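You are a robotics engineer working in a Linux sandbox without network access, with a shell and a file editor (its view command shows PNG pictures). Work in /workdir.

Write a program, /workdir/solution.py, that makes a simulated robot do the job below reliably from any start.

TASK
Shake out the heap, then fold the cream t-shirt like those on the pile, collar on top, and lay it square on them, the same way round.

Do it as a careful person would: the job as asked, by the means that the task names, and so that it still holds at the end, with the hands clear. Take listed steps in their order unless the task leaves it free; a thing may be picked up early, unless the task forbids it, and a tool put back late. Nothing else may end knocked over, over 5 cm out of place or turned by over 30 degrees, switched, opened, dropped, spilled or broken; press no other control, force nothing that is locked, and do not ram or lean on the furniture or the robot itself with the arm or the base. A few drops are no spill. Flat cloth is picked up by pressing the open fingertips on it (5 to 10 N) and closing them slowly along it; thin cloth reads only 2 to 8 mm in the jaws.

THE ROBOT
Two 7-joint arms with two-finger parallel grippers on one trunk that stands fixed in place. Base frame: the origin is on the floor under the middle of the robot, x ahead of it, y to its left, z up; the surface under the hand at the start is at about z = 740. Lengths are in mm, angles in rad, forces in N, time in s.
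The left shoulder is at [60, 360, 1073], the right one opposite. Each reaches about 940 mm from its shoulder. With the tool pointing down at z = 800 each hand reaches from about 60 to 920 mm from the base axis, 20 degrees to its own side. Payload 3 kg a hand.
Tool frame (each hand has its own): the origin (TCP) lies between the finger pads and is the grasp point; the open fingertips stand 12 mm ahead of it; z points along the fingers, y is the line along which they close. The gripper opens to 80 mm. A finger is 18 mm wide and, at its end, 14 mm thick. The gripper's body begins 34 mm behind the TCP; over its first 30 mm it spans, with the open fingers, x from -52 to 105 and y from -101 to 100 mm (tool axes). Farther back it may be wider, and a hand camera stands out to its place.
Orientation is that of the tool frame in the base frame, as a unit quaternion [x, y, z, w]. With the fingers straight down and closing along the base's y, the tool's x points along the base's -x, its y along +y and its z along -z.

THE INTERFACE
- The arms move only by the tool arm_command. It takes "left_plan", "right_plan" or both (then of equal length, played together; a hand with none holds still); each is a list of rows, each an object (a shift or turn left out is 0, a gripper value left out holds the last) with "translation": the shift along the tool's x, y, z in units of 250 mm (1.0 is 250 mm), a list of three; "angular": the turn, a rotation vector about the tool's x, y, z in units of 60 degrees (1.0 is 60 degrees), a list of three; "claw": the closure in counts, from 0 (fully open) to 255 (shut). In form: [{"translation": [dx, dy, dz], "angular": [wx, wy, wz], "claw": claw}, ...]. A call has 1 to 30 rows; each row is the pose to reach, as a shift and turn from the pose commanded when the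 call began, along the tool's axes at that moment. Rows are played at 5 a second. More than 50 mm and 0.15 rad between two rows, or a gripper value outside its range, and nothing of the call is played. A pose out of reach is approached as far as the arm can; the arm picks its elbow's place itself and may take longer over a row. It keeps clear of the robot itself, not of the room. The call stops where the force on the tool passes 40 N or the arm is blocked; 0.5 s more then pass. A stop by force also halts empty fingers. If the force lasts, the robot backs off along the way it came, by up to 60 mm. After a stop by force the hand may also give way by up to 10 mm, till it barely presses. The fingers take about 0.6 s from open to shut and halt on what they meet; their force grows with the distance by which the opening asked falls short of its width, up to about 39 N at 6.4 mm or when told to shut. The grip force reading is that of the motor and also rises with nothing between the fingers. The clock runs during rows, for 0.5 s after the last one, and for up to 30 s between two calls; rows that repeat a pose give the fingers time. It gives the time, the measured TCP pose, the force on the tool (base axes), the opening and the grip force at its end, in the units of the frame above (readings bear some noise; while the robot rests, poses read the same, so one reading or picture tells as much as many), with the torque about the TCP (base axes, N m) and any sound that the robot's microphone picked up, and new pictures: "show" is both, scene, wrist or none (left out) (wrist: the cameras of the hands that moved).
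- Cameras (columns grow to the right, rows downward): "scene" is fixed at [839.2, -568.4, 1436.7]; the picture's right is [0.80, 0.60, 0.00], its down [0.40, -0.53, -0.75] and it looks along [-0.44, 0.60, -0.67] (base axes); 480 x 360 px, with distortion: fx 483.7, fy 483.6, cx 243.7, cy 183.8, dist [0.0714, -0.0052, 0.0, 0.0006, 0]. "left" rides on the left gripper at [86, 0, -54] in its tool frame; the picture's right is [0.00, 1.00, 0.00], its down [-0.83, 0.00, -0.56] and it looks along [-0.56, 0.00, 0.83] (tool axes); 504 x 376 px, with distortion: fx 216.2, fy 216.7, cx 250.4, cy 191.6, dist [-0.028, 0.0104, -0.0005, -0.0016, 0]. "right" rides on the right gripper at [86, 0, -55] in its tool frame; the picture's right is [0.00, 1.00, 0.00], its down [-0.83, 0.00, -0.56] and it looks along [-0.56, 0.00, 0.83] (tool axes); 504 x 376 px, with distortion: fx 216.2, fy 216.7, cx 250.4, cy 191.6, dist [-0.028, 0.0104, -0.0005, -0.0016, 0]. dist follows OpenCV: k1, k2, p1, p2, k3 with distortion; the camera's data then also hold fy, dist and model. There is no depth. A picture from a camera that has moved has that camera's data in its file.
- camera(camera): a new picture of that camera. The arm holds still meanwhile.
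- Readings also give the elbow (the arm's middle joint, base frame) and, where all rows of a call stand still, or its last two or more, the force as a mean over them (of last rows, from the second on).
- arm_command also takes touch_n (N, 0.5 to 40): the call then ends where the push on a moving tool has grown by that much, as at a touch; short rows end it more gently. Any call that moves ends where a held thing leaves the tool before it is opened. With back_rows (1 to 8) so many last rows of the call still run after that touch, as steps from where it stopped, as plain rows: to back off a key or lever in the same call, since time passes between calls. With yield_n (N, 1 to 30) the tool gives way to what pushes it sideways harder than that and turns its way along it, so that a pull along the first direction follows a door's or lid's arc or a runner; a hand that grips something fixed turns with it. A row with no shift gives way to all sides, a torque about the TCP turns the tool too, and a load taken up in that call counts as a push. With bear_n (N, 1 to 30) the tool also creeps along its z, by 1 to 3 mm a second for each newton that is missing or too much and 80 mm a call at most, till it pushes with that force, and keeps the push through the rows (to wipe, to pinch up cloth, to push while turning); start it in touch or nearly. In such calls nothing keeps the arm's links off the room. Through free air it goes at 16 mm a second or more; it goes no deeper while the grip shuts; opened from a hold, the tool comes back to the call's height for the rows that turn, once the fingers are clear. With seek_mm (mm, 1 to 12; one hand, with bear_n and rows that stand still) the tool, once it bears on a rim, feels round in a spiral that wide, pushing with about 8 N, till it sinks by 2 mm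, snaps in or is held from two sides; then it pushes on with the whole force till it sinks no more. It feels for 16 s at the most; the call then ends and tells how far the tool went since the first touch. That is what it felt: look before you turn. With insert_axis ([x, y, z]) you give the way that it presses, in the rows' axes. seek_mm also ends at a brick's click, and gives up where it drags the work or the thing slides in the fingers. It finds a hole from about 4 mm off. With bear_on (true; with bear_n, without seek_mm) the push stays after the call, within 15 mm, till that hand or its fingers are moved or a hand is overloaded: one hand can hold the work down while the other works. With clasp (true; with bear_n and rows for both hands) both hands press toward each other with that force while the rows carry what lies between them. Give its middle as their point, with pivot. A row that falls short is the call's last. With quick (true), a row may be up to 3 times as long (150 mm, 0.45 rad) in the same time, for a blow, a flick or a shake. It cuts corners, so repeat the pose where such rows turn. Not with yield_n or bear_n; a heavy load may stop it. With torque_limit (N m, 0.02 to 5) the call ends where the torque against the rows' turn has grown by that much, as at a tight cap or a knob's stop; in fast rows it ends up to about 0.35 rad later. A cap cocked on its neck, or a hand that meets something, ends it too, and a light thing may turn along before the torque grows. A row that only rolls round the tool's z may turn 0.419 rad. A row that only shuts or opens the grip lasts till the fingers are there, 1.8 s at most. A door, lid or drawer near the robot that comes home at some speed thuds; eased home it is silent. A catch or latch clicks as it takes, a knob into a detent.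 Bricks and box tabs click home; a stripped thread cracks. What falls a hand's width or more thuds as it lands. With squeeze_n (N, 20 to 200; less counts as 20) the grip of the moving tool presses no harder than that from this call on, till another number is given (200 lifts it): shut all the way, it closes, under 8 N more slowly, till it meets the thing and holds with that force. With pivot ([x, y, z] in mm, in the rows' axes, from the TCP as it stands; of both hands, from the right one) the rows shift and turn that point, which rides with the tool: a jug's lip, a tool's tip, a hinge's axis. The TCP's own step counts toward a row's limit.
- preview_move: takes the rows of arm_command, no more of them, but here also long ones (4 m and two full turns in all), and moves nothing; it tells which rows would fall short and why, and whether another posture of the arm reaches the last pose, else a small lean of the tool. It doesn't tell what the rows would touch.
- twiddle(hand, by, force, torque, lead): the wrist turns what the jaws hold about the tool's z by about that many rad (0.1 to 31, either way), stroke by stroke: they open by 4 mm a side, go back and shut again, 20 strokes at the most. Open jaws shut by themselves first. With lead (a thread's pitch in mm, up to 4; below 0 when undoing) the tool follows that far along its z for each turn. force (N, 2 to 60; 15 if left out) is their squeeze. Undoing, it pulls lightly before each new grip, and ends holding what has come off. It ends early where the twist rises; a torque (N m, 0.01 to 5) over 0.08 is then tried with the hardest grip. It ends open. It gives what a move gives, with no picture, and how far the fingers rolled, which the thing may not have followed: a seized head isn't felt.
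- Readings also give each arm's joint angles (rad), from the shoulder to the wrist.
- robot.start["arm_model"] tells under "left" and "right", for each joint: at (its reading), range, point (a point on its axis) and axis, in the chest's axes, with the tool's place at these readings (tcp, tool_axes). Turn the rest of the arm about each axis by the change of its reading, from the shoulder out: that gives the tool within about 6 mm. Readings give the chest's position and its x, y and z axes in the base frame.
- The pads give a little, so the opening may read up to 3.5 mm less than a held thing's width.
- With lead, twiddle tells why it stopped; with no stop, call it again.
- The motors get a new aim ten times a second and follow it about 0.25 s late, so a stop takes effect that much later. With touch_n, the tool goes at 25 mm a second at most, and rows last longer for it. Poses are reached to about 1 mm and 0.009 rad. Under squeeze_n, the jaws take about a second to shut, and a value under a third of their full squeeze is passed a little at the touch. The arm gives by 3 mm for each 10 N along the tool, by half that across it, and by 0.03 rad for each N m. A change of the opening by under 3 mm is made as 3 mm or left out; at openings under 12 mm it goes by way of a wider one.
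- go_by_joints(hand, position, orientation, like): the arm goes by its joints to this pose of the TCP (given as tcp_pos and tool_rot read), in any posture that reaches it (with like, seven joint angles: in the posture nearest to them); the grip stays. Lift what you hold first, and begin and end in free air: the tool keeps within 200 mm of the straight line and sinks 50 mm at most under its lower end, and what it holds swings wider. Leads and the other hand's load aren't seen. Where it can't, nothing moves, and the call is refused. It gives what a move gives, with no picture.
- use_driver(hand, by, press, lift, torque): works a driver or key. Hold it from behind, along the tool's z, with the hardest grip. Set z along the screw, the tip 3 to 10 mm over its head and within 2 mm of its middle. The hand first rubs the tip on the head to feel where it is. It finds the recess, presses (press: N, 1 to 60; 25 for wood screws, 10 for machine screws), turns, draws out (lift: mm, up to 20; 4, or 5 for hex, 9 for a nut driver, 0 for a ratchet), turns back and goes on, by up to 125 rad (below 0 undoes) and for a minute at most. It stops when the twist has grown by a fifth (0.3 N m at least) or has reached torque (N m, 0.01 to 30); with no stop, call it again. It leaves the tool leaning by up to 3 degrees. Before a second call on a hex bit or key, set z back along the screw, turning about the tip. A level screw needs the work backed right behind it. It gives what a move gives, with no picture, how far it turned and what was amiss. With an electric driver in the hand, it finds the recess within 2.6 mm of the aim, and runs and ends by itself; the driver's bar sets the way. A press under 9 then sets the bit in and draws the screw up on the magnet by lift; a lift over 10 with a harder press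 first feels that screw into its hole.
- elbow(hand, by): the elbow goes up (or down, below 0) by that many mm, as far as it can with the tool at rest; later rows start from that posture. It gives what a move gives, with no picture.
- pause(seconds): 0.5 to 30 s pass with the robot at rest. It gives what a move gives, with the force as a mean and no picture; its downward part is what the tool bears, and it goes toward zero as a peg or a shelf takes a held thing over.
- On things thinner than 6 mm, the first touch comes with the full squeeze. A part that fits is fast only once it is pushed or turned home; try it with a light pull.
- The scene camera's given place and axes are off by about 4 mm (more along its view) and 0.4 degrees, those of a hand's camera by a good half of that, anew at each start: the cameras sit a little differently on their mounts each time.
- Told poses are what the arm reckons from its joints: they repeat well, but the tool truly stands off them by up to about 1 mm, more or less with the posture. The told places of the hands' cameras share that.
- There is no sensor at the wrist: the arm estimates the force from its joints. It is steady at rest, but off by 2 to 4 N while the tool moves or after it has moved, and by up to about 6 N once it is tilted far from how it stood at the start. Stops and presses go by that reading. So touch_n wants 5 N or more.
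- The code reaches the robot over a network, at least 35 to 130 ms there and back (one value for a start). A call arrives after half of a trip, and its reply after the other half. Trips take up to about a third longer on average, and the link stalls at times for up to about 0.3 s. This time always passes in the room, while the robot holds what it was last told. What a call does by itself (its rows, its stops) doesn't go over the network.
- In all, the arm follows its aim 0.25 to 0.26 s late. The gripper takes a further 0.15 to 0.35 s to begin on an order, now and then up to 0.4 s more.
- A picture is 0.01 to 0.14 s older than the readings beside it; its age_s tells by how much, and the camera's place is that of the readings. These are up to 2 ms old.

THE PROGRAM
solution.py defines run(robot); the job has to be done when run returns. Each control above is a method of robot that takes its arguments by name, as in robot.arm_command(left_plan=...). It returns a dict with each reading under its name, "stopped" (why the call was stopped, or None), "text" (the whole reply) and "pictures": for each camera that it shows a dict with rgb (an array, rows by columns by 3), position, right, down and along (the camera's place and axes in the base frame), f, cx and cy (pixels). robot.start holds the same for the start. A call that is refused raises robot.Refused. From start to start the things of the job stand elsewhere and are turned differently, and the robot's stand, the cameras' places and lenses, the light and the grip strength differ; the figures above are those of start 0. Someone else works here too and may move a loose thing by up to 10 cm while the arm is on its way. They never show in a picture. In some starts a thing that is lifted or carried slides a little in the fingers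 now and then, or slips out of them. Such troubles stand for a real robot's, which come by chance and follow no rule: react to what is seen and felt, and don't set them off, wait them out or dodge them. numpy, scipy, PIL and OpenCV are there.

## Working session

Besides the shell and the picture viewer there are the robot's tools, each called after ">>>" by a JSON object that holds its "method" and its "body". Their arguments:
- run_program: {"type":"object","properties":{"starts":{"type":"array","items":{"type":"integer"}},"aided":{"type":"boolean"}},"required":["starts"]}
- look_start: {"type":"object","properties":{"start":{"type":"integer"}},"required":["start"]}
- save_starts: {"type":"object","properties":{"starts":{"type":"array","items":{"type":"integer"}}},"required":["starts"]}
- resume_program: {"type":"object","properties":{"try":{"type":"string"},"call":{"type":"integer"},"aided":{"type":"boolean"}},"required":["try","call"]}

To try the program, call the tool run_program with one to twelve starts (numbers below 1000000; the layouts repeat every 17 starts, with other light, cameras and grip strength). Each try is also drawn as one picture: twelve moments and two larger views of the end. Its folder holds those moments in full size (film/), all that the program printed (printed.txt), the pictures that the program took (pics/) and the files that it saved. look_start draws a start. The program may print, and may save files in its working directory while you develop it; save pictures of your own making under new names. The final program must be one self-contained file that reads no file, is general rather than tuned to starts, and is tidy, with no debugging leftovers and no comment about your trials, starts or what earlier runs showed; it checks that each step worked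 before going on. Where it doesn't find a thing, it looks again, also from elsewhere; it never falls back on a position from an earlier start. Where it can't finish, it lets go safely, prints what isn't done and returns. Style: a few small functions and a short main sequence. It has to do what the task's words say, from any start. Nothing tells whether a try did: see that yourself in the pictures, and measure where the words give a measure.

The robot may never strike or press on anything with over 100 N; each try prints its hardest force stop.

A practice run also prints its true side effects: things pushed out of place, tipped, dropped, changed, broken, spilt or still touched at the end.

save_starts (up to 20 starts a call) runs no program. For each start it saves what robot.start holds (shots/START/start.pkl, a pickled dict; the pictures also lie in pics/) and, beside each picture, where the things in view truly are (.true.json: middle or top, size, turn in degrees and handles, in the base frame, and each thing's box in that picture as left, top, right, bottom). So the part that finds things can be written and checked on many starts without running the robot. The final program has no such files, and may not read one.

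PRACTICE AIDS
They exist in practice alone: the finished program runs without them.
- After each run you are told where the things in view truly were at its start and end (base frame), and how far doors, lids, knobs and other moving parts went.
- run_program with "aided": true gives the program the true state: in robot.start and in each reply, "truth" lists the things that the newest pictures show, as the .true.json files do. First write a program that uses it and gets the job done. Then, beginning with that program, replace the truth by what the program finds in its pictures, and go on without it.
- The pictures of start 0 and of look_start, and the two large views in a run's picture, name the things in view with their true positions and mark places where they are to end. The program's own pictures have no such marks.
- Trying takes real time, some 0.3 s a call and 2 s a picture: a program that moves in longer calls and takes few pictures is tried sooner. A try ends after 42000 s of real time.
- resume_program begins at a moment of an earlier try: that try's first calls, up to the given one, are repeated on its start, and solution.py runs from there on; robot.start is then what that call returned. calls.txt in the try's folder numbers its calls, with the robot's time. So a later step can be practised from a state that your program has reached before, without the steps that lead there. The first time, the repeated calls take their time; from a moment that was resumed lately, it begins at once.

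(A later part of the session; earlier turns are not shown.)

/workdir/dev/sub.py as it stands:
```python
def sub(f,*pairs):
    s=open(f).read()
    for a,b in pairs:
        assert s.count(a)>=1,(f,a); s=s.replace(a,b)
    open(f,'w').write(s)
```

```bash
cd /workdir; cat src/3_see.py src/4_plan.py
```

```text
# ---------------------------------------------------------------- seeing

CELL = 2.0
GRID = grid(np.arange(200, 940, CELL), np.arange(-800, 760, CELL))


def project(pic, points):
    d = points - np.asarray(pic["position"])
    depth = d @ pic["along"]
    x, y = (d @ pic[axis] / np.maximum(depth, 1) for axis in ("right", "down"))
    k1, k2, p1, p2, k3 = pic["dist"]
    r = np.minimum(x * x + y * y, 3)
    s = 1 + k1 * r + k2 * r ** 2 + k3 * r ** 3
    column = pic["f"] * (x * s + 2 * p1 * x * y + p2 * (r + 2 * x * x)) + pic["cx"]
    row = pic["fy"] * (y * s + p1 * (r + 2 * y * y) + 2 * p2 * x * y) + pic["cy"]
    return np.where((depth > 20)[..., None], np.stack([column, row], -1), -99).astype(np.float32)


def top_view(pic, z):
    """A hand camera's picture laid out on the plane z: log colours, and where it shows more than the fingers."""
    pixels = project(pic, np.dstack([GRID, np.full(GRID.shape[:2], z)]))
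    height, width = pic["rgb"].shape[:2]
    fingers = (pixels[..., 1] > 0.645 * height) & (abs(pixels[..., 0] - width / 2) > 0.135 * width)
    shown = (pixels > 2).all(-1) & (pixels < [width - 3, 0.94 * height]).all(-1) & ~fingers
    rgb = cv2.remap(pic["rgb"], pixels, None, cv2.INTER_LINEAR).astype(np.float32)
    return np.log(cv2.GaussianBlur(rgb, (0, 0), 0.8) + 2), shown


def local_mean(image, mask, radius):
    small = [cv2.resize(a.astype(np.float32), None, fx=0.2, fy=0.2, interpolation=cv2.INTER_AREA) for a in (image * mask, mask)]
    total, weight = (cv2.GaussianBlur(a, (0, 0), radius / CELL / 5) for a in small)
    return cv2.resize(total / (weight + 1e-9), image.shape[::-1])


def contrast(pic, z):
    """How cloth-like each place is, and how much yellower, lighter and greener than the bare table."""
    tone, shown = top_view(pic, z)
    layers = tone[..., :2].mean(-1) - tone[..., 2], tone.mean(-1), tone[..., 1] - tone[..., 0]
    near = shown & (GRID[..., 0] > 340) & (norm(GRID - pic["position"][:2]) < 600)
    lit = shown & (layers[1] > np.median(layers[1][near]) - 0.6)
    smooth = local_mean(layers[0], shown, 5)
    bare = lit & (abs(smooth - np.percentile(smooth[near], 18)) < 0.04)
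    yellow, light, green = (a - local_mean(a, bare, r) for a, r in zip(layers, (90, 50, 90)))
    tint, shine = np.clip(yellow / 0.11, -0.5, 1.3), np.clip(light / 0.45, -0.3, 1)
    return np.stack([np.minimum((tint + shine) / 2, tint + 0.35), yellow, light, green]) * shown, shown


class View:
    """What some pictures show together of the plane z."""

    def __init__(self, pics, z=TABLE + 4):
        layers, shown = zip(*(contrast(pic, z) for pic in pics))
        weights = [s / (1 + (norm(GRID - pic["position"][:2]) / 350) ** 4) for s, pic in zip(shown, pics)]
        cloth, self.yellow, self.light, green = sum(a * w for a, w in zip(layers, weights)) / (sum(weights) + 1e-9)
        self.cloth = cloth > 0.45
        self.footprint = self.cloth & np.all([(a[0] > 0.35) | ~s for a, s in zip(layers, shown)], 0)
        greener, lighter = (a - local_mean(a, self.cloth, 25) for a in (green, self.light))
        self.leaves = (greener > 0.02) & (lighter < -0.1) & (distance(tidy(self.cloth, 0, 18)) < -12)


def tidy(mask, speck, gap):
    """Drop specks from a mask and close gaps in it."""
    for operation, size in ((cv2.MORPH_OPEN, speck), (cv2.MORPH_CLOSE, gap)):
        disc = cv2.getStructuringElement(cv2.MORPH_ELLIPSE, (int(size / CELL) | 1,) * 2)
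        mask = cv2.morphologyEx(mask.astype(np.uint8), operation, disc)
    return mask > 0


def patches(mask, least_area):
    labels, count = ndimage.label(tidy(mask, 10, 0))
    return [labels == k for k in range(1, count + 1) if np.sum(labels == k) * CELL ** 2 > least_area]


def patch_near(mask, near):
    """The patch of the mask that has most of itself near a place."""
    found = patches(mask, 4000)
    if not found:
        raise Setback("no cloth is in view")
    best = max(found, key=lambda patch: np.exp(-(norm(GRID[patch] - near) / 200) ** 2).sum())
    return ndimage.binary_fill_holes(tidy(best, 0, 18))


def sample(image, points):
    return ndimage.map_coordinates(image, np.moveaxis((points - GRID[0, 0]) / CELL, -1, 0), order=1, mode="nearest")


def distance(mask):
    """Distance from the mask's rim, negative inside it."""
    inner, outer = (cv2.distanceTransform(m.astype(np.uint8), cv2.DIST_L2, 5) for m in (mask, ~mask))
    return cv2.GaussianBlur((outer - inner) * CELL, (0, 0), 1)


def rim(mask):
    contours = cv2.findContours(mask.astype(np.uint8), cv2.RETR_EXTERNAL, cv2.CHAIN_APPROX_NONE)[0]
    columns, rows = max(contours, key=len)[:, 0].T
    return GRID[rows, columns]


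def edge_from(mask, start, direction):
    """Where a ray that starts inside the mask leaves it."""
    ray = start + np.arange(600)[:, None] * direction
    return ray[np.argmax(sample(distance(mask), ray) > 0)]


def fit(mask, outline, inner, poses):
    """The pose that lays an outline on the mask's rim with the inner points inside, and its mean error."""
    field = distance(mask)

    def error(pose, cap):
        off_rim = np.minimum(abs(sample(field, place(outline, pose))), cap).mean(-1)
        return off_rim + np.clip(sample(field, place(inner, pose)) + 10, 0, cap).mean(-1)

    best = poses[np.argsort(error(poses, 25))[:40]]
    random = np.random.default_rng(0)
    for spread in (8, 6, 4, 3, 2, 1.5, 1):
        steps = random.normal(0, spread, (len(best), 12, 3)) * [1, 1, 0.4]
        poses = np.vstack([best, (best[:, None] + steps).reshape(-1, 3)])
        best = poses[np.argsort(error(poses, 12))[:20]]
    return best[0], error(best[0], 12)


def find_front_edge(pics):
    steps = 0
    for pic in pics:
        tone, shown = top_view(pic, TABLE)
        light = np.ma.array(tone.mean(-1), mask=~shown)[:110]
        steps = steps + np.ma.median(abs(light[3:] - light[:-3]), axis=1).filled(0)
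    return GRID[np.argmax(steps) + 2, 0, 0]


def find_box(mask, guess):
    """The pose of the middle, the width and the length of the least rectangle round a patch that heads about so."""
    middle, _, angle = cv2.minAreaRect(rim(mask).astype(np.float32))
    pose = np.r_[middle, wrap(angle, guess, 90)]
    return (pose, *np.ptp(local(rim(mask), pose), axis=1))


def find_folded(view, near):
    """The box of a folded shirt; its print lies on the half away from the collar."""
    mask = patch_near(view.cloth, near)
    leaves = GRID[view.leaves & mask]
    if len(leaves) < 20:
        raise Setback("no folded shirt is in view")
    return find_box(mask, heading(GRID[mask].mean(0) - np.median(leaves, 0)))


def find_tip(mask, cost):
    """The end that sticks out most, less a cost of the place, and the heading from that end into the cloth."""
    points, body, depth = rim(mask), GRID[mask], distance(mask)
    protrusion = sample(distance(depth < max(-40, 0.7 * depth.min())), points)
    tip = body[norm(body - points[np.argmax(protrusion - cost(points))]) < 30].mean(0)
    return tip, heading(body[norm(body - tip) < 50].mean(0) - tip)


def find_collar(mask):
    """The shirt's pose from the outline of its collar, its shoulders and one of its sleeves, and the error."""
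    poses = np.array([[*(p + 14 * way(a)), a] for p in rim(mask)[::4] for a in range(0, 360, 8)])
    fits = []
    for side in (1, -1):
        outline = np.vstack([trace(NECK_TO_SLEEVE[:5] * [-side, 1], 20), trace(NECK_TO_SLEEVE * [side, 1], 9)])
        fits.append(fit(mask, outline, np.array([[-90, 90], [0, 50], [110, 70], [200, 130]]) * [side, 1], poses))
    return min(fits, key=lambda found: found[1])


def find_hem(mask):
    """The pose of a shirt with its hem towards the robot, from the hem and the lower part of the sides, and the error."""
    poses = np.array([[*p, a] for p in rim(mask)[::3] for a in range(-44, 45, 4)])
    half = trace([[HALF_BODY, -190], [HALF_BODY, 0], [0, 0]], 12)
    pose, error = fit(mask, np.vstack([half, half * [-1, 1]]), [[-130, -230], [0, -280], [130, -230]], poses)
    return np.r_[place([0, -SHIRT_LENGTH], pose)[0], pose[2]], error


def find_flat(mask, guess):
    """The pose of a shirt that lies spread out, from the outline of its body, and the error."""
    half = np.vstack([trace(NECK_TO_SLEEVE[:5], 12), trace([[HALF_BODY, 240], [HALF_BODY, SHIRT_LENGTH], [0, SHIRT_LENGTH]], 14)])
    poses = guess + grid(range(-60, 61, 15), range(-60, 61, 15), range(-12, 13, 3)).reshape(-1, 3)
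    return fit(mask, np.vstack([half, half * [-1, 1]]), [0, 240], poses)


# ---------------------------------------------------------------- planning

SHOULDERS, HEM = 67, 458
FOLD_LINE, FOLD_ENDS = 101, (48, 456)


def pair(half, v):
    """Points for the left and the right hand on both sides of the shirt's middle."""
    return np.array([[half, v], [-half, v]], float)


def excess(value, limit):
    return np.maximum(value - limit, 0) ** 2


class Table:
    """The free part of the table, between the pile and the other things, and what is known of the shirt on it."""

    def __init__(self, front, left, pile, shirt):
        self.front, self.left, self.pile, self.shirt = front, left, pile, shirt
        self.pile_home = pile
        self.handle, self.trust = shirt - [0, 2000], 0.25

    def off_pile(self, points):
        u, v = local(points, self.pile)
        return np.maximum(abs(u) - PILE_WIDTH / 2, abs(v) - PILE_LENGTH / 2)

    def margin(self, points):
        x, y = np.moveaxis(points, -1, 0)
        edges = [x - self.front + 30, self.front + TABLE_DEPTH - x, self.left + 15 - y, y - self.pile[1]]
        return np.min(edges + [self.off_pile(points)], 0)

    def free(self):
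        """Where in a top view cloth can only be the shirt."""
        return (self.margin(GRID) > 0) & (GRID[..., 1] < self.left - 4) & (self.off_pile(GRID) > 22)

    def expect(self, shirt, handle):
        """Note where the shirt lies, and near which place the end is that the left hand should take next."""
        self.shirt, self.handle, self.trust = shirt, handle, 0.8

    def cramped(self, points):
        """How much room a hand lacks on the table at these places."""
        return np.maximum(125 - self.left + points[..., 1], 0) + np.maximum(50 - self.off_pile(points), 0)

    def tip_cost(self, points):
        return self.trust * norm(points - self.handle) + 3 * self.cramped(points)

    def crowding(self, outline, poses):
        return 3 * excess(40, self.margin(place(outline, poses))).max(-1)

    def strain(self, points, low=True):
        """How awkward it is to have the left and the right hand at these pairs of points."""
        total = 0
        for k, h in enumerate(HANDS):
            p = points[..., k, :]
            arm, other = p - ARM_BASE[h][:2], points[..., 1 - k, :] - ARM_BASE[h][:2]
            share = np.clip((arm * other).sum(-1) / norm(arm) ** 2, 0, 1)
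            far = norm(arm) - (0 if low else 45)
            total += 0.05 * excess(far, 680) + 2 * excess(far, 785) + 0.3 * excess(370 if low else 320, norm(arm))
            gap, wanted = norm(other - share[..., None] * arm), np.minimum(250, norm(other - arm))
            total += 0.1 * excess(wanted, gap) + 5 * excess(0.8 * wanted, gap)
            if low:
                total += 5 * self.cramped(p) ** 2
        return total

    def within_reach(self, points):
        """Whether the left and the right hand can take these two points without crossing."""
        return points[0, 1] - points[1, 1] > -60 and self.strain(points) < 25000

    def poses(self, nearest=420):
        return grid(self.front + np.arange(nearest, 580, 10), np.arange(self.pile[1], self.left, 12), np.arange(-40, 41, 5)).reshape(-1, 3)


def fold_grip(side, order, inset=0):
    """The ends of the fold line on one side of the shirt; order 1 gives the shoulder's end to the left hand."""
    return np.array([[side * (FOLD_LINE - inset), v] for v in FOLD_ENDS[::order]], float)


FOLDS = [(side, order) for side in (1, -1) for order in (1, -1)]


def plan_strip(table, fold, room):
    """The cost of the best place to lay the strip with this fold, and that place."""
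    poses = table.poses()
    cost = table.crowding(trace(rectangle(270, 10, SHIRT_LENGTH) - [30 * fold[0], 0], 50), poses)
    cost += room.crowding(trace(rectangle(PILE_WIDTH, 10, SHIRT_LENGTH), 50), poses)
    cost += table.strain(place(fold_grip(*fold), poses)) + table.strain(place(fold_grip(*fold, 250), poses), low=False)
    cost += room.strain(place(pair(82, PILE_LENGTH), poses)) + 0.5 * poses[:, 2] ** 2
    return cost.min(), poses[np.argmin(cost)]


def plan_flat(table):
    """Where to spread the shirt so that it lies free and the hands can get at a fold line."""
    poses = table.poses()
    half = np.vstack([NECK_TO_SLEEVE[2:5], [[215, 110], [195, 210], [HALF_BODY, 350], [HALF_BODY, SHIRT_LENGTH]]])
    cost = table.crowding(np.vstack([half, half * [-1, 1]]), poses)
    for grip, free_end in ((SHOULDERS, SHIRT_LENGTH), (HEM, 40)):
        cost += table.strain(place(pair(156, grip), poses)) + table.strain(place(pair(156, free_end), poses), low=False)
    cost += np.min([table.strain(place(fold_grip(*fold), poses)) + plan_strip(table, fold, table)[0] for fold in FOLDS], 0)
    return poses[np.argmin(cost)]


def plan_stretch(table):
    """Where to end with the hands when laying down the shirt that hangs between two of its ends."""
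    poses = table.poses(340)
    cost = table.crowding(trace(rectangle(370, 0, 360), 50), poses) + table.strain(place(pair(240, 0), poses))
    return poses[np.argmin(cost + table.strain(place(pair(156, 330), poses)) + 0.5 * poses[:, 2] ** 2)]


def overreach(pile):
    """How far the left hand falls short of laying the shirt on a pile with this pose."""
    far, near = np.moveaxis(reach("left", place([[84, -135], [84, 103]], pile)), -1, 0)
    return np.maximum(far - 855, near - 800)


def pushed(pile, target, share=1.0):
    """The pile's pose part way along the arc on which a push at the middle of its side brings it to the target."""
    chord = target - pile[:2]
    push = pile[2] + 90 * np.sign(wrap(heading(chord) - pile[2]))
    bend = wrap(heading(chord) - push)
    length = norm(chord) * share * np.sinc(bend * share / 180) / np.sinc(bend / 180)
    middle = pile[:2] + length[..., None] * way(push + bend * share)
    return np.concatenate([middle, (pile[2] + 2 * bend * share)[..., None]], -1)


def plan_pile(table):
    """The nearest pose to slide the pile to where both hands can work on it."""
    targets = table.pile[:2] + grid(np.arange(-160, 161, 8), np.arange(40, 330, 8)).reshape(-1, 2)
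    poses = pushed(table.pile, targets)
    length, turn = norm(targets - table.pile[:2]), abs(poses[:, 2] - table.pile[2])
    cost = length + excess(overreach(poses), 0) + excess(turn, length / 4.5) + excess(abs(poses[:, 2]), 35)
    return poses[np.argmin(cost + excess(table.front + 170, targets[:, 0]))]
```

```bash
cd /workdir; cat src/5_steps.py; echo ------; cat dev/wrap.py dev/x1.py dev/all.sh
```

```text
# ---------------------------------------------------------------- looking at the table

def survey(arms):
    """Find the table's front edge, the pile, the heap, and where the other things begin."""
    for aside in (0, 60, -60):
        pics = arms.pictures({"left": (vec(370, 330 + aside, 1150), tool(0, 8, 180)),
                              "right": (vec(440, -300 + aside, 1150), tool(0, 10, 180))})
        front, view = find_front_edge(pics), View(pics)
        things = patches(view.footprint & (GRID[..., 0] > front + 10) & (GRID[..., 0] < front + 600), 600)
        is_cloth = [np.median(view.yellow[t]) < 0.16 and np.median(view.light[t]) > 0.1 and t.sum() > 3000 for t in things]
        shirts = sorted((t for t, cloth in zip(things, is_cloth) if cloth), key=lambda t: np.sum(t & view.leaves))
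        if len(shirts) == 2:
            heap, pile = (GRID[t].mean(0) for t in shirts)
            starts = [GRID[t][:, 1].min() for t, cloth in zip(things, is_cloth) if not cloth]
            return Table(front, min([y for y in starts if y > heap[1] + 100] + [700]), look_at_pile(arms, pile)[0], heap)
    raise Setback("the heap and the pile were not found")


def look_at_pile(arms, near, top=PILE_TOP):
    """The pose, width and length of the pile's top, seen from straight above."""
    for _ in range(3):
        station = {"right": (at(near + [20, 0], 1080), tool(0, 20, 180))}
        if norm(arms.position("left")[:2] - near) < 380:
            station["left"] = parked("left", near)
        view = View(arms.pictures(station)[:1], top)
        found = find_folded(view, near)
        if norm(found[0][:2] - near) < 60:
            break
        near = found[0][:2]
    return found


def look_at_shirt(arms, table):
    """Look at the shirt from both sides; gives the view and the patch that the shirt covers."""
    for height in (1080, 1160):
        spots = vec(np.clip(table.shirt[0] - 20, 470, 560), table.shirt[1]) + [[0, 190], [0, -190]]
        view = View(arms.pictures({h: (at(p, height), tool(heading(table.shirt - p))) for h, p in zip(HANDS, spots)}))
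        mask = patch_near(view.cloth & table.free(), table.shirt)
        shift = GRID[mask].mean(0) - table.shirt
        table.shirt = table.shirt + shift
        if norm(shift) < 130:
            break
    return view, mask


def parked(hand, work):
    """A place and attitude that keep an idle hand out of the other's way."""
    return vec(450, SIDE[hand] * max(300, SIDE[hand] * work[1] + 330), 1120), tool(-45 * SIDE[hand])


# ---------------------------------------------------------------- shaking out

TRAIL = -85


def take_tip(arms, hand, tip, inward):
    if reach(hand, tip) > 795:
        inward = heading(ARM_BASE[hand][:2] - tip)
    arms.pinch({hand: (at(tip, TABLE), tool(inward))}, 52, {hand: 4 * way(inward)}, press=False)


def put_down(arms, table, hand):
    """Draw the shirt onto the free table with one hand, so that the end which it holds points to the left."""
    end = vec(560, min(max(table.pile[1] + 400, 0), table.left - 220, 200))
    start = arms.position(hand)
    arms.go({hand: (at(start, max(start[2], 1000)),), OTHER[hand]: parked(OTHER[hand], max(start, end, key=lambda p: -SIDE[hand] * p[1]))},
            {hand: (at(end - [0, 200], max(start[2] - 100, 1000)), tool(-90 * SIDE[hand]))}, {hand: (at(end, 778),)})
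    arms.release([hand])
    table.expect(end - [0, 150], end + [0, 90])


def shake_by_tip(arms, table, twist):
    """The left hand lifts the shirt by one end and shakes it; the end that trails last goes to the right hand."""
    spot = vec(550, min(max(30, table.pile[1] + 260), table.left - 320))

    def hang(back, z, lean):
        return at(spot - back * way(TRAIL), z), tool(twist, lean, -45)

    arms.go(arms.shifted(["left"], [0, 0, 200]), {"left": hang(30, 1400, 45), "right": parked("right", spot)})
    arms.shake(["left"], [0, 0, -110], 2)
    arms.go({"left": hang(30, 1250, 35)}, {"left": hang(230, 1070, 25)}, step=35)
    view = View(arms.pictures({"right": (at(spot + 150 * way(TRAIL), 1040), tool(TRAIL + 180))}))
    mask = patch_near(view.cloth & table.free() & (norm(GRID - spot) < 220), spot)
    take_tip(arms, "right", *find_tip(mask, lambda points: 3 * table.cramped(points) - 2 * points @ way(TRAIL)))


def lay_stretched(arms, table):
    """Stretch the shirt between the hands and draw it onto the table."""
    plan = plan_stretch(table)

    def held(half, v, z, splay):
        return facing(place(pair(half, v), plan), z, splay)

    arms.go(arms.shifted(["right"], [0, 0, 150]), held(205, 280, 1170, 20))
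    arms.go(held(260, 280, 1170, 20), touch_n=8)
    half = norm(arms.position("left") - arms.position("right")) / 2
    arms.shake(HANDS, at(70 * way(plan[2]), 0), 1)
    end = held(half - 20, 0, 775, 10)
    if table.off_pile(end["right"][0][:2]) < 40:
        end["right"][0][2] = PILE_TOP + 22
    arms.go(held(half, 340, 1080, 15), held(half - 5, 80, 820, 12), end)
    arms.release(HANDS)
    return plan


def open_up(arms, table, view, mask, attempt):
    """Take the shirt by an end, shake it and lay it down stretched between two ends."""
    tip, inward = find_tip(patch_near(mask & view.footprint, table.shirt), table.tip_cost)
    hand = "left" if reach("left", tip) < 868 else "right"
    arms.go({OTHER[hand]: parked(OTHER[hand], tip)})
    take_tip(arms, hand, tip, inward)
    if hand == "right":
        put_down(arms, table, hand)
    else:
        shake_by_tip(arms, table, (-86, -170, -10)[attempt % 3])
        plan = lay_stretched(arms, table)
        table.expect(*place([[0, 150], ([60, 400], [300, 0])[attempt % 2]], plan))


def edge_grip(mask, pose, side, grip):
    """Where to pinch at a shoulder or near a corner of the hem: the point on the edge, and the way out of the cloth."""
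    out = way(pose[2] + (180 if grip == HEM else 27 * side))
    for u in (154, 140, 126, 112):
        aim = place([u * side, SHIRT_LENGTH if grip == HEM else np.interp(u, *NECK_TO_SLEEVE[:5].T)], pose)[0]
        edge = edge_from(mask, aim - 55 * out, out)
        if -25 < (edge - aim) @ out < 30 and sample(distance(mask), np.array([edge - 31 * out]))[0] < -11:
            return edge, out
    raise Setback("an edge of the shirt is not where it should be")


def spread(arms, table, mask, pose, grip, face):
    """Take the shirt by its shoulders or its hem, shake it and lay it out with the collar away from the robot."""
    edges, outs = map(np.array, zip(*(edge_grip(mask, pose, face * SIDE[h], grip) for h in HANDS)))
    yaws = wrap(heading(outs) + 90, heading(edges[::-1] - edges), 180)
    arms.pinch({h: (at(p, TABLE + 17), tool(yaw)) for h, p, yaw in zip(HANDS, edges - 6 * outs, yaws)}, 36, dict(zip(HANDS, -15 * outs)))
    half = norm(arms.position("left") - arms.position("right")) / 2 + 2
    plan = plan_flat(table)
    free_end = 0 if grip == HEM else SHIRT_LENGTH
    back, drop = np.sign(free_end - grip), abs(free_end - grip)

    def held(v, z, splay=20, lean=0):
        return facing(place(pair(half, v), plan), TABLE + z, splay, lean * (0.3 if grip == HEM else -1) * way(plan[2]))

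    arms.go(arms.shifted(HANDS, [0, 0, 120]), held(300, drop + 60), held(max(free_end, 160), drop + 85))
    arms.shake(HANDS, at(70 * back * way(plan[2]), 0), 2)
    arms.go(held(free_end + DRAG * back, drop + 45), held(free_end + (DRAG - 20) * back, drop - 5),
            held(grip + 40 * back, 50, 10, 10), held(grip, 32, 6, 18), step=42)
    arms.release(HANDS)
    table.expect(*place([[0, 236], [300, 100]], plan))
    return plan


DRAG = 4


def shake_out(arms, table):
    """Shake, stretch and spread the shirt until it lies smooth, front up and collar away; gives its patch and pose."""
    plan, grip, allowed = None, None, 4.4
    for attempt in range(12):
        view, mask = look_at_shirt(arms, table)
        face = 1 if np.sum(view.leaves & mask) > 12 else -1
        if plan is not None:
            (pose, error), grip = find_flat(mask, plan), HEM + SHOULDERS - grip
            if face > 0 and error < allowed:
                return mask, pose
            known, allowed = error < 8.5, allowed + 0.6
        else:
            (pose, error), grip = find_hem(mask), HEM
            if error > 4.7:
                (pose, error), grip = find_collar(mask), SHOULDERS
            known = error <= 4.7 and mask.sum() * CELL ** 2 > 70000
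        if known and table.within_reach(place(pair(156 * face, grip), pose)):
            plan = spread(arms, table, mask, pose, grip, face)
            continue
        if known:
            table.expect(table.shirt, place([300 * face, 100], pose)[0])
        plan = None
        open_up(arms, table, view, mask, attempt)
    raise Setback("the shirt does not lie smooth")


# ---------------------------------------------------------------- folding

DRAPE = [(60, 415, 0), (65, 380, 0), (220, 220, 0), (250, 200, 0), (165, 180, 15), (60, 85, 15), (5, 38, 15), (-3, 30, 15)]


def fold_sides(arms, table, mask, pose, room):
    """Lift the shirt by one fold line and drape it to and fro, so that both sides end up under the middle."""
    fold = min(FOLDS, key=lambda f: table.strain(place(fold_grip(*f), pose)) + plan_strip(table, f, room)[0])
    side, order = fold
    plan = plan_strip(table, fold, room)[1]
    middle, ahead = place([side * FOLD_LINE, 240], pose)[0], way(pose[2])
    ends = np.array([edge_from(mask, middle, ahead) - 22 * ahead, edge_from(mask, middle, -ahead) + 20 * ahead])[::order]
    arms.pinch(facing(ends, TABLE + 17), 44)
    half = norm(ends[0] - ends[1]) / 2 + 3

    def held(base, inset, height, lean=0):
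        line = [[side * (FOLD_LINE - inset), 252 + k * half] for k in (-order, order)]
        return facing(place(line, base), TABLE + height, 0, lean * way(base[2] - 90 * side))

    arms.go(held(pose, 30, 120), held(pose, 60, 260), held(pose, 50, 415), held(plan, *DRAPE[0]), rest=2)
    arms.go(*(held(plan, *point) for point in DRAPE[1:]), step=35)
    arms.release(HANDS)
    table.shirt = place([0, 243], plan)[0]
    return plan


def check_strip(arms, table, guess):
    """The pose of the middle of the shirt with its sides folded under."""
    view, mask = look_at_shirt(arms, table)
    pose, width, length = find_box(mask, guess[2])
    table.expect(table.shirt, place([150, 300], pose)[0])
    if abs(width - PILE_WIDTH) > 27 or abs(length - 2 * PILE_LENGTH) > 28 or mask.sum() * CELL ** 2 < 0.87 * width * length:
        raise Setback("the sides are not folded under neatly")
    return pose


def lay_on_pile(arms, table, strip):
    """Lift the strip across its middle, which folds it in half, and draw it onto the pile."""
    arms.pinch(facing(place(pair(82, 0), strip), TABLE + 22, 4), 50)

    def held(base, v, z, lean=0):
        return facing(place(pair(84, v), base), z, 8, lean * way(base[2]))

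    arms.go(held(strip, 0, 860), held(strip, 0, 1066), held(table.pile, -135, PILE_TOP + 285), rest=2)
    arms.go(held(table.pile, -135, PILE_TOP + 235), held(table.pile, 85, PILE_TOP + 52, 10),
            held(table.pile, 103, PILE_TOP + 36, 15), step=35)
    arms.release(HANDS)


def slide_pile(arms, table, target, lean):
    """Push the pile along the table with the backs of the open fingers; leaning keeps the hand off a shirt on top."""
    side = 90 * np.sign(wrap(heading(target - table.pile[:2]) - table.pile[2]))

    def pushing(share, gap, z):
        pose = pushed(table.pile, target, share)
        push = pose[2] + side
        p = pose[:2] - way(push) * (117 + lean / 7 + gap)
        return {"right": (at(p, z), tool(push + (180 if side < 0 else 0), lean, push), OPEN)}

    low = TABLE + 16.5
    arms.go({**pushing(0, 45, 930), "left": parked("left", pushing(0, 45, 0)["right"][0] + [0, 80, 0])}, pushing(0, 35, 800))
    arms.go(pushing(0, 35, low), step=12)
    arms.go(*(pushing(share, 0, low) for share in np.linspace(0, 1, 7)), step=14, turn=0.06)
    arms.go(pushing(1, 35, low + 12), pushing(1, 60, 930))


# ---------------------------------------------------------------- the job

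def let_go(arms, table):
    """Open the hands and lift them clear; a shirt that hangs from them is first laid on the free table."""
    for hand in HANDS:
        if arms.holds(hand) and arms.position(hand)[2] > 850:
            arms.release([OTHER[hand]])
            put_down(arms, table, hand)
    arms.release(HANDS)


def fold_and_stack(arms, table):
    mask, pose = shake_out(arms, table)
    work = plan_pile(table) if overreach(table.pile) > 0 else table.pile
    strip = fold_sides(arms, table, mask, pose, Table(table.front, table.left, work, table.shirt))
    if work is not table.pile:
        slide_pile(arms, table, work[:2], 0)
    table.pile = look_at_pile(arms, work[:2])[0]
    lay_on_pile(arms, table, check_strip(arms, table, strip))
    packet = look_at_pile(arms, table.pile[:2], PILE_TOP + 15)
    for _ in range(3):
        if norm(table.pile[:2] - table.pile_home[:2]) < 25:
            break
        slide_pile(arms, table, table.pile_home[:2], 25)
        table.pile = look_at_pile(arms, table.pile_home[:2], PILE_TOP + 15)[0]


def run(robot):
    arms, table = Arms(robot), None
    for _ in range(4):
        try:
            table = table or survey(arms)
            fold_and_stack(arms, table)
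            return
        except Setback as setback:
            print("Setback:", setback)
        try:
            let_go(arms, table)
        except Setback as setback:
            print("Setback:", setback)
    print("Not done: the shirt is not folded onto the pile.")
------


# ================================================================ development harness (not part of the final program)
import sys as _sys, time as _time
_LOG = open("log.txt", "w")
CLOCK_LIMIT = 230
def log(*a): print(*a, file=_LOG, flush=True)
def _short(v):
    if isinstance(v, (tuple, list)): return "(" + ", ".join(_short(x) for x in v) + ")"
    if isinstance(v, np.ndarray): return str(np.round(v, 1).tolist()) if v.size < 7 else f"<area {int(v.sum() * 4)}>"
    if isinstance(v, (float, np.floating)): return f"{v:.1f}"
    if isinstance(v, Table): return f"front {v.front} left {v.left} pile {v.pile.round(1)} shirt {v.shirt.round()}"
    return "" if isinstance(v, View) else str(v)
def _traced(name):
    f = globals()[name]
    def wrapped(*a, **k):
        r = f(*a, **k); log("   *", name, _short(r)); return r
    globals()[name] = wrapped
for _n in "survey find_box find_tip find_hem find_collar find_flat plan_flat plan_stretch look_at_shirt".split(): _traced(_n)
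class _TimeUp(BaseException): pass
class _Proxy:
    def __init__(s, robot): s.r, s.start, s.Refused, s.n, s.clock = robot, robot.start, robot.Refused, 0, 0
    def __getattr__(s, name):
        def call(**k):
            if s.clock > CLOCK_LIMIT + s.start.get("clock", 0): raise _TimeUp
            f, st = _sys._getframe(1), []
            while f: st.append(f.f_code.co_name); f = f.f_back
            st = [x for x in st[:st.index("run")] if x not in ("play", "go", "wrapped", "<listcomp>", "fold_and_stack", "pictures")][:2][::-1]
            t = _time.time(); s.n += 1
            try: r = getattr(s.r, name)(**k)
            except s.Refused as e: log(s.n, "REFUSED", name, e); raise
            s.clock = r.get("clock", s.clock)
            try: s.note(name, k, r, st)
            except Exception as e: log("log failed", repr(e))
            return r
        return call
    def note(s, name, k, r, st):
            if name == "camera":
                T = [t for t in r.get("truth", []) if t["name"] == "cream t-shirt"]
                log(s.n, "pic", k["camera"], *[[np.array(c).astype(int).tolist() for c in t["own_corners"] + [t["neck"]]] + [t["top_z"]] for t in T if k["camera"] != "left"],
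                    *[(np.round(t["centre"]).tolist(), t["yaw"] + 90) for t in r.get("truth", []) if "folded" in t["name"] and "look_at_pile" in st])
            else:
                hs = [h for h in HANDS if h + "_plan" in k or k.get("hand") == h]
                log(s.n, f"[{s.clock:.0f}]", "/".join(st), *[f"{h[0]} {np.round(r[h + '_tcp_pos']).astype(int).tolist()} w{r[h + '_width']:.1f} g{r[h + '_finger_force']:.0f} f{norm(np.array(r[h + '_contact_force'])):.0f}" for h in hs], (r["stopped"] or "")[:140])
_run = run
_print = print
def print(*a, **k):
    _print(*a, **k)
    if "file" not in k: log("!!", *a)
def run(robot):
    try: _run(_Proxy(robot))
    except _TimeUp: print("time limit of the harness")

_shake = Arms.shake
def _shake_pic(self, *a):
    _shake(self, *a)
    if not MOCK: self.robot.camera(camera="scene")
Arms.shake = _shake_pic
_strip = check_strip
def check_strip(arms, table, guess):
    view, mask = look_at_shirt(arms, table)
    pose, width, length = find_box(mask, guess[2]); log("   fill", mask.sum() * 4 / width / length)
    if width > 290 or length < 420: raise Setback("bad strip")
    return pose
def lay_single(arms, table, strip):
    arms.go({"left": parked("left", strip)})
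    arms.pinch({"right": (at(strip, TABLE + 22), tool(strip[2] + 90))}, 50)
    def held(base, v, z, lean=0): return {"right": (at(place([0, v], base)[0], z), tool(base[2] + 90, lean, base[2]))}
    arms.go(held(strip, 0, 860), held(strip, 0, 1066), held(table.pile, -135, PILE_TOP + 285), rest=2)
    p = table.pile[:2] + [-120, 400]
    arms.pictures({"left": (at(p, 960), tool(-60, 40, -60))})
    arms.go(held(table.pile, -135, PILE_TOP + 235), held(table.pile, 85, PILE_TOP + 52, 10), held(table.pile, 103, PILE_TOP + 36, 15), step=35)
    arms.release(["right"])
_two = fold_and_stack
def fold_and_stack(arms, table):
    slide = table.pile[0] > 635 or norm(table.pile[:2] - [498, -436]) < 10
    log("VARIANT slide", slide)
    if slide or overreach(table.pile) < 0: return _two(arms, table)
    mask, pose = shake_out(arms, table)
    strip = fold_sides(arms, table, mask, pose, table)
    lay_single(arms, table, check_strip(arms, table, strip))
    look_at_pile(arms, table.pile[:2], PILE_TOP + 15)
MOCK = "kin" in _sys.modules
cd /workdir; cat src/[0-9]_*.py dev/wrap.py $1 > /tmp/main.py; sed 's#"log.txt"#"log2.txt"#' /tmp/main.py > /tmp/main2.py
(python3 dev/world.py /tmp/main.py 0 1 2 3 4 5 6 7 8 > /tmp/o1 2>&1 & python3 dev/world.py /tmp/main2.py 9 10 11 12 13 14 15 16 > /tmp/o2 2>&1; wait); cat /tmp/o1 /tmp/o2 | cut -c1-170
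```

```bash
cd /workdir; cat dev/world.py; cat dev/sub.py; cat dev/brief.sh; cat dev/lib2.py
```

```text
"""Mock robot with a toy world that is drawn into the hand cameras. usage: world.py solution.py starts..."""
import sys,os,inspect,runpy,pickle,traceback
sys.path.insert(0,'/workdir/dev')
import mock,kin
exec(open('/workdir/dev/lib2.py').read())
HALF=np.vstack([NECK_TO_SLEEVE,[[175,185],[173,478]]]); SHIRT=np.vstack([HALF,(HALF*[-1,1])[::-1]])
def pose_from(a,b,A,B):
    ang=heading(B-A)-heading(np.diff(place([a,b],vec(0,0,0)),axis=0)[0]); p=vec(0,0,ang); p[:2]=(A+B)/2-place([a,b],p).mean(0); return p
class World(mock.Mock):
    def __init__(s,n):
        super().__init__(n); k=n%17; s.front=GP[k][0]-189; s.left=GP[k][1]-35; s.pile=PILE[k].copy(); s.tip=vec(*CUFF[k])+[12,0]
        s.heap=s.tip+[-20,135]; s.shapes=[s.heap+85*way(np.arange(0,360,20.)),s.tip+np.array([[-15,0],[15,0],[10,90],[-25,90]])]; s.print=None; s.packet=False; s.base={h:s.start['pictures'][h] for h in HANDS}
        s.rel={}
        for h in HANDS:
            R=Rotation.from_quat(s.start[h+'_tool_rot']).inv(); b=s.base[h]
            s.rel[h]={k:R.apply(np.array(b[k])-(np.array(s.start[h+'_tcp_pos']) if k=='position' else 0)) for k in('position','right','down','along')}
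    def stack(s): return [f.function for f in inspect.stack(0)]
    def arm_command(s,**kw):
        st=s.stack(); s.label='/'.join(f for f in st[1:6][::-1] if f not in('play','go','arm_command','<module>','run','wrapped','call'))
        r=super().arm_command(**kw); L,R=(r[h+'_tcp_pos'][:2] for h in HANDS)
        for h in HANDS:
            P,Rr,pts,_=kin.fk(h,s.q[h],True); B=P+mock.BODY@Rr.T
            if h=='right' and min(pts[3][1]-70,B[:,1].min())<s.left-1245+40: s.notes.append(f'  start {s.n} {s.label}: WALL elbow {pts[3].round()}')
            if ((B[:,1]>s.left-5)&(B[:,2]<870)).any(): s.notes.append(f'  start {s.n} {s.label}: CLUTTER {P.round()}')
            if B[:,0].max()>s.front+700: s.notes.append(f'  start {s.n} {s.label}: BACK {P.round()}')
        if 'shake_by_tip' in st and r['left_tcp_pos'][2]<1080 and s.w['left']<10 and 'take_tip' not in st:
            d=way(-60.); s.shapes=[place([[0,0],[70,70],[70,400],[-70,400],[-70,70]],np.r_[L+230*d,-60])]; s.print=None
        if 'release' in st and 'play' in st and 'go' not in st:
            s.print=None
            if 'put_down' in st: s.shapes=[s.shapes[0],R+np.array([[-15,62],[15,62],[50,-300],[-50,-300]])]
            elif 'lay_stretched' in st and os.environ.get('DIAG'): s.shapes=[place(np.array([p for p in SHIRT if tuple(p)!=(173,478)])*[-1,1],pose_from([-262,130],[160,460],L,R))]
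            elif 'lay_stretched' in st: p=pose_from([250,130],[-250,130],L,R); s.shapes=[place([[265,115],[173,190],[173,478],[-173,478],[-173,190],[-265,115]],p)]; s.print=p
            elif 'spread' in st:
                f=[f for f in inspect.stack(0) if f.function=='spread'][0].frame.f_locals; p=f['plan']; s.shapes=[place(SHIRT,p)]; s.print=p
                if os.environ.get('TWICE') and not getattr(s,'once',0): s.once=1; s.shapes=[place(SHIRT*[0.92,0.95],p)]
            elif 'fold_sides' in st:
                f=[f for f in inspect.stack(0) if f.function=='fold_sides'][0].frame.f_locals; p=f['plan']; s.shapes=[place(rectangle(210,0,486),p)]; s.print=p
            elif any(f.startswith('lay_') for f in st): s.shapes=[]
        if 'slide_pile' in st:
            f=[f for f in inspect.stack(0) if f.function=='slide_pile'][0].frame.f_locals; s.pile=pushed(f['table'].pile,f['target'])
        return r
    def camera(s,camera):
        r=super().camera(camera); P,R=kin.fk(camera,s.q[camera]); pic=dict(s.base[camera])
        for k,v in s.rel[camera].items(): pic[k]=R@v+(P if k=='position' else 0)
        im=np.zeros((376,504,3),np.uint8); im[:]=(60,60,60)
        def poly(Q,z,col):
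            Q=trace(np.vstack([Q,Q[:1]]),10); uv=project(pic,np.c_[Q,np.full(len(Q),z)]); uv=uv[uv[:,0]!=-99]
            if len(uv)>2: cv2.fillPoly(im,[(uv*16).astype(np.int32)],col,cv2.LINE_AA,4)
        def leaves(p,v,z):
            for u in(-45,0,45):
                for dv in(-25,0,25): poly(place([u*(1-dv/50)/1.5,v+dv],p)+7*way(np.arange(0,360,45.)),z,(110,112,75))
        im[:]=(120,112,98); poly(np.array([[-100,-900],[s.front,-900],[s.front,900],[-100,900]]),740,(60,60,60))
        poly(np.array([[160,0],[350,0],[350,130],[160,130]])+[s.front,s.left],740,(190,150,100))
        for Q in s.shapes: poly(Q,744,(190,174,143))
        if s.print is not None: leaves(s.print,160,744)
        poly(place(rectangle(202,-112,114),s.pile),781,(190,174,143)); leaves(s.pile,55,781)
        pic['rgb']=np.clip(im+np.random.default_rng(0).normal(0,1.5,im.shape),0,255).astype(np.uint8); r['pictures']={camera:pic}; return r
if __name__=='__main__':
    os.makedirs('/tmp/mock',exist_ok=True); f=os.path.abspath(sys.argv[1]); os.chdir('/tmp/mock')
    for n in map(int,sys.argv[2:]):
        m=World(n)
        try: runpy.run_path(f)['run'](m)
        except Exception as e: print('FAILED',m.label); traceback.print_exc(limit=-3)
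        print(f'start {n}: {m.t:.0f}s {m.calls} calls')
        if m.notes: print('\n'.join(dict.fromkeys(m.notes[:14])))
def sub(f,*pairs):
    s=open(f).read()
    for a,b in pairs:
        assert s.count(a)>=1,(f,a); s=s.replace(a,b)
    open(f,'w').write(s)
#!/bin/bash
# brief.sh run start [max lines]
grep -v "pic left\|release\|unwind\|survey\|VARIANT\|take_tip r \|take_tip l \|look_at_shirt l\|_shake_pic\|look_at_shirt (" runs/$1_start$2/log.txt | sed 's/the force on the tool passed its limit/FORCE/; s/(the readings.*//; s/shake_out\///; s/, /,/g' | awk '!(/pinch/ && / g0 /&& !/FORCE/)' | cut -c1-150 | head -${3:-200}
import sys,time,os,glob,json; sys.path.insert(0,'/workdir/dev'); sys.path.insert(0,'/workdir')
from vis import load, grid as gridlines
from mont import mont
for _f in sorted(glob.glob('/workdir/src/[0-9]_*.py')): exec(compile(open(_f).read(),_f,'exec'))
def cell(p): return np.moveaxis((np.asarray(p,float)[...,:2]-GRID[0,0])/CELL,-1,0)
def rgbtop(pic,z=744):
    im=cv2.remap(pic['rgb'],project(pic,np.dstack([GRID,np.full(GRID.shape[:2],z)])),None,cv2.INTER_CUBIC)
    return np.clip(im[...,::-1]*(200/np.percentile(im,98)),0,255).astype(np.uint8).copy()
def dots(im,P,col,r=1):
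    for p in np.reshape(P,(-1,2)): cv2.circle(im,tuple(int(round(v)) for v in cell(p)[::-1]),r,col,-1)
def crop(im,x0,x1,y0,y1,s=1):
    a,b=np.maximum(cell([x0,y0]).astype(int),0),cell([x1,y1]).astype(int); im=im[a[0]:b[0],a[1]:b[1]]
    return cv2.resize(im,None,fx=s,fy=s,interpolation=cv2.INTER_CUBIC)
GP={0:(524,257),1:(424,357),2:(474,657),3:(474,207),4:(424,657),5:(474,307),6:(474,657),7:(424,707),8:(524,157),9:(424,607),10:(424,707),11:(424,557),12:(424,357),13:(424,557),14:(424,557),15:(424,657),16:(424,357)}
PILE={0:(543,-515,-81),1:(477,-438,-108),2:(531,-206,-100),3:(481,-605,-97),4:(580,-185,-93),5:(647,-552,-120),6:(548,-174,-98),7:(482,-125,-111),8:(623,-598,-58),9:(498,-287,-71),10:(598,-57,-69),11:(592,-210,-74),12:(491,-555,-112),13:(419,-190,-108),14:(544,-327,-78),15:(552,-162,-105),16:(498,-436,-104)}
PILE={k:vec(v[0],v[1],v[2]+90) for k,v in PILE.items()}
CUFF={0:(614,-280),1:(651,-167),2:(675,116),3:(590,-403),4:(608,127),5:(650,-269),6:(600,74),7:(567,160),8:(640,-407),9:(533,13),10:(586,217),11:(558,-58),12:(607,-252),13:(588,25),14:(607,-1),15:(604,137),16:(531,-181)}
def pics(d): return sorted(glob.glob(d+'/pics/*.png'))
import re,ast
def shots(d):
    """(call, camera, file, truth, label of the move before) for each picture of a run"""
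    F=[f for f in pics(d) if not os.path.basename(f).startswith('000')]; out=[]; last=''; hist=[]
    for l in open(d+'/log.txt'):
        w=l.split()
        if len(w)>2 and w[1]=='pic':
            m=re.search(r'\[\[.*?\], [\d.]+\]',l); f=F[len(out)]; assert w[2] in f,(l,f)
            out.append(dict(call=int(w[0]),cam=w[2],file=f,truth=np.array(ast.literal_eval(m.group(0))[:5]) if m else None,hist=hist[-6:]))
        elif len(w)>2 and w[1].startswith('[') and w[0].isdigit() and 'unwind' not in w[2]: hist=hist+[w[2]]
    return out
def looks(d):
    S=shots(d); return [(a,b) for a,b in zip(S,S[1:]) if a['cam']=='left' and b['cam']=='right' and b['call']==a['call']+1]
def both(a,b,z=744):
    A,B=load(a['file']),load(b['file']); ia,ib=rgbtop(A,z),rgbtop(B,z); sa,sb=top_view(A,z)[1],top_view(B,z)[1]
    wa=sa/(1+(norm(GRID-A['position'][:2])/200)**8); wb=sb/(1+(norm(GRID-B['position'][:2])/200)**8)
    return ((ia*wa[...,None]+ib*wb[...,None])/(wa+wb+1e-12)[...,None]).astype(np.uint8),A,B
def mark(im,T):
    if T is not None:
        for k,p in enumerate(T): cv2.putText(im,'0123N'[k],tuple(int(v) for v in cell(p)[::-1]+[-4,4]),0,0.45,(0,0,255),1)
```

```bash
cd /workdir; python3 - <<'E'
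exec(open('dev/sub.py').read())
sub('src/4_plan.py',("125 - self.left","140 - self.left"))
E
time bash dev/all.sh dev/x1.py; cat dev/mock.py
```

```text
start 0: 119s 58 calls
start 1: 117s 58 calls
  start 1 call 35 t=72 pictures: left joint1 margin 0.02 at [334.  87. 874.] q=[ 2.84  0.19 -1.93  2.82  0.49  0.3  -0.87]
start 2: 117s 59 calls
start 3: 134s 68 calls
start 4: 117s 58 calls
start 5: 149s 68 calls
start 6: 121s 60 calls
start 7: 117s 58 calls
  start 7 call 41 t=88 fold_sides: left joint4 margin 0.05 at [301. 237. 885.] q=[ 0.37 -0.36  0.23  2.98 -0.21  0.74  0.4 ]
start 8: 134s 67 calls
start 9: 117s 58 calls
start 10: 123s 58 calls
start 11: 118s 60 calls
start 12: 120s 59 calls
start 13: 117s 59 calls
start 14: 118s 58 calls
start 15: 119s 59 calls
  start 15 call 41 t=87 fold_sides: left joint4 margin 0.05 at [289. 251. 930.] q=[ 0.4  -0.57  0.13  2.98 -0.04  0.96  0.35]
start 16: 142s 68 calls
  start 16 call 35 t=73 pictures: left joint1 margin 0.03 at [334.  89. 874.] q=[ 2.84  0.2  -1.92  2.83  0.51  0.3  -0.89]
  start 16 call 45 t=95 slide_pile: right joint4 margin 0.04 at [ 363. -294.  888.] q=[ 0.33 -0.34 -0.12  3.   -0.35  0.49 -0.34]
"""Kinematic stand-in for the robot: checks row limits, reach, joint limits and clearances."""
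import pickle,json,numpy as np,sys
sys.path.insert(0,'/workdir/dev')
from scipy.spatial.transform import Rotation as Rot
import kin
def segd(a,b,c,d):
    s=np.linspace(0,1,9)[:,None]
    return np.linalg.norm((a+(b-a)*s)[:,None]-(c+(d-c)*s)[None],axis=-1).min()
def track(h,q,p,R,n=25):
    m=kin.ST['arm_model'][h]; lo,hi=np.array(m['range']).T
    for i in range(n):
        P,Rr,pts,axs=kin.fk(h,q,True)
        e=np.r_[(p-P)/300,Rot.from_matrix(R@Rr.T).as_rotvec()]
        J=np.vstack([np.cross(axs,P-pts).T/300,axs.T]); free=np.ones(7)
        for _ in range(2):
            Jf=J*free; Jp=Jf.T@np.linalg.inv(Jf@Jf.T+0.001*np.eye(6)); d=Jp@e
            if i<2:
                g=np.zeros(7); g[:3]=np.cross(axs[:3],pts[3]-pts[0])[:,2]/330*0.15; g+=-0.5*(np.clip(q-(hi-.4),0,None)-np.clip(lo+.4-q,0,None))
                d+=(np.eye(7)-Jp@Jf)@g*free
            free=free*~(((q<=lo+1e-6)&(d<0))|((q>=hi-1e-6)&(d>0)))
        d*=min(1,0.2/(np.abs(d).max()+1e-9)); q=np.clip(q+d,lo,hi)
        if i>2 and np.abs(e).max()<1e-3: break
    return q
BODY=np.array([[x,y,z] for x,w in((-52,100),(35,100),(105,30)) for y in(-w,w) for z in(-34,-64)])
def capsules(h,q):
    P,R,pts,_=kin.fk(h,q,True); z=R[:,2]
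    return [(pts[1],pts[3],65),(pts[3],pts[4],60),(pts[4],P-210*z,60),(P-260*z,P-110*z,52),(P-65*z+75*R[:,1],P-65*z-75*R[:,1],35),(P-60*z,P-60*z+90*R[:,0],25),(P,P-40*z,15)]
class Mock:
    class Refused(Exception): pass
    mock=True
    def __init__(s,n,verbose=True):
        s.start=pickle.load(open(f'/workdir/shots/{n}/start.pkl','rb')); s.n=n
        s.start['truth']=json.load(open(f'/workdir/shots/{n}/pics/000_right.true.json'))['things']
        s.q={h:np.array(s.start[h+'_joint angles']) for h in('left','right')}; s.t=0; s.w={'left':80,'right':80}; s.calls=0; s.notes=[]; s.label=''
    def reply(s,stopped=None):
        r={'clock':s.t,'stopped':stopped,'text':'','pictures':{}}
        for h in s.q:
            P,R=kin.fk(h,s.q[h]); r.update({h+'_tcp_pos':P,h+'_tool_rot':Rot.from_matrix(R).as_quat(),h+'_width':s.w[h],h+'_finger_force':20,h+'_contact_force':[0,0,0],h+'_joint angles':s.q[h]})
        return r
    def camera(s,camera):
        s.calls+=1; r=s.reply(); r['pictures']={camera:None}; return r
    def go_by_joints(s,hand,position,orientation,like):
        s.calls+=1; s.t+=2; s.q[hand]=track(hand,np.array(like),np.array(position),Rot.from_quat(orientation).as_matrix(),60); return s.reply()
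    def pause(s,seconds): s.t+=seconds; return s.reply()
    def arm_command(s,left_plan=None,right_plan=None,quick=False,**o):
        s.calls+=1
        plans={h:p for h,p in(('left',left_plan),('right',right_plan)) if p}
        assert len({len(p) for p in plans.values()})==1
        base={h:kin.fk(h,s.q[h]) for h in plans}; prev={h:(np.zeros(3),Rot.identity()) for h in plans}; bad={}
        def note(k,v,txt):
            if k not in bad or v>bad[k][0]: bad[k]=(v,txt)
        for i in range(len(next(iter(plans.values())))):
            for h,p in plans.items():
                d=np.array(p[i].get('translation',[0,0,0]))*250; a=Rot.from_rotvec(np.array(p[i].get('angular',[0,0,0]))*np.pi/3); k=3 if quick else 1
                assert np.linalg.norm(d-prev[h][0])<=50*k and (prev[h][1].inv()*a).magnitude()<=0.15*k,('step',s.calls,i,np.linalg.norm(d-prev[h][0]),(prev[h][1].inv()*a).magnitude())
                prev[h]=(d,a); P=base[h][0]+base[h][1]@d; R=base[h][1]@a.as_matrix()
                q0=s.q[h]; s.q[h]=q=track(h,q0,P,R); Pp,Rr,pts,_=kin.fk(h,q,True)
                if 'claw' in p[i]: s.w[h]=max(4,80*(1-p[i]['claw']/255))
                e=np.linalg.norm(P-Pp); ea=Rot.from_matrix(R@Rr.T).magnitude()
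                if e>3 or ea>.02: note('short'+h,e,f'{h} SHORT {e:.0f}mm {ea:.2f} at {P.round()} q={q.round(2)}')
                r=np.linalg.norm(pts[4]-pts[0])
                if r>708: note('str'+h,r,f'{h} stretched {r:.0f} at {P.round()}')
                lo,hi=np.array(kin.ST['arm_model'][h]['range']).T; mg=np.minimum(q-lo,hi-q); mg[3]=hi[3]-q[3]
                if mg.min()<0.07: note('lim'+h,-mg.min(),f'{h} joint{mg.argmin()+1} margin {mg.min():.2f} at {P.round()} q={q.round(2)}')
                z=(P+BODY@R.T)[:,2].min()
                if z<748: note('low'+h,-z,f'{h} body z {z:.0f} at {P.round()}')
            gap=min(segd(a,b,c,d)-r1-r2 for a,b,r1 in capsules('left',s.q['left']) for c,d,r2 in capsules('right',s.q['right']))
            if gap<(0 if 'pile' in s.label or 'release' in s.label or 'pictures' in s.label else 25): note('gap',-gap,f'arms gap {gap:.0f} at L{kin.fk("left",s.q["left"])[0].round()} R{kin.fk("right",s.q["right"])[0].round()}')
            s.t+=0.2
        s.t+=0.6
        for v,txt in bad.values(): s.notes.append(f'  start {s.n} call {s.calls} t={s.t:.0f} {s.label}: {txt}')
        return s.reply()
if __name__=='__main__':
    import runpy,os
    os.makedirs('/tmp/mock',exist_ok=True); f=os.path.abspath(sys.argv[1]); os.chdir('/tmp/mock')
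    for n in map(int,sys.argv[2:]):
        m=Mock(n)
        try: runpy.run_path(f)['run'](m)
        except AssertionError as e: print('FAILED',m.label,e)
        print(f'start {n}: {m.t:.0f}s {m.calls} calls'); 
        if m.notes: print('\n'.join(m.notes))
real	0m50.108s
user	1m30.220s
sys	0m1.399s
```

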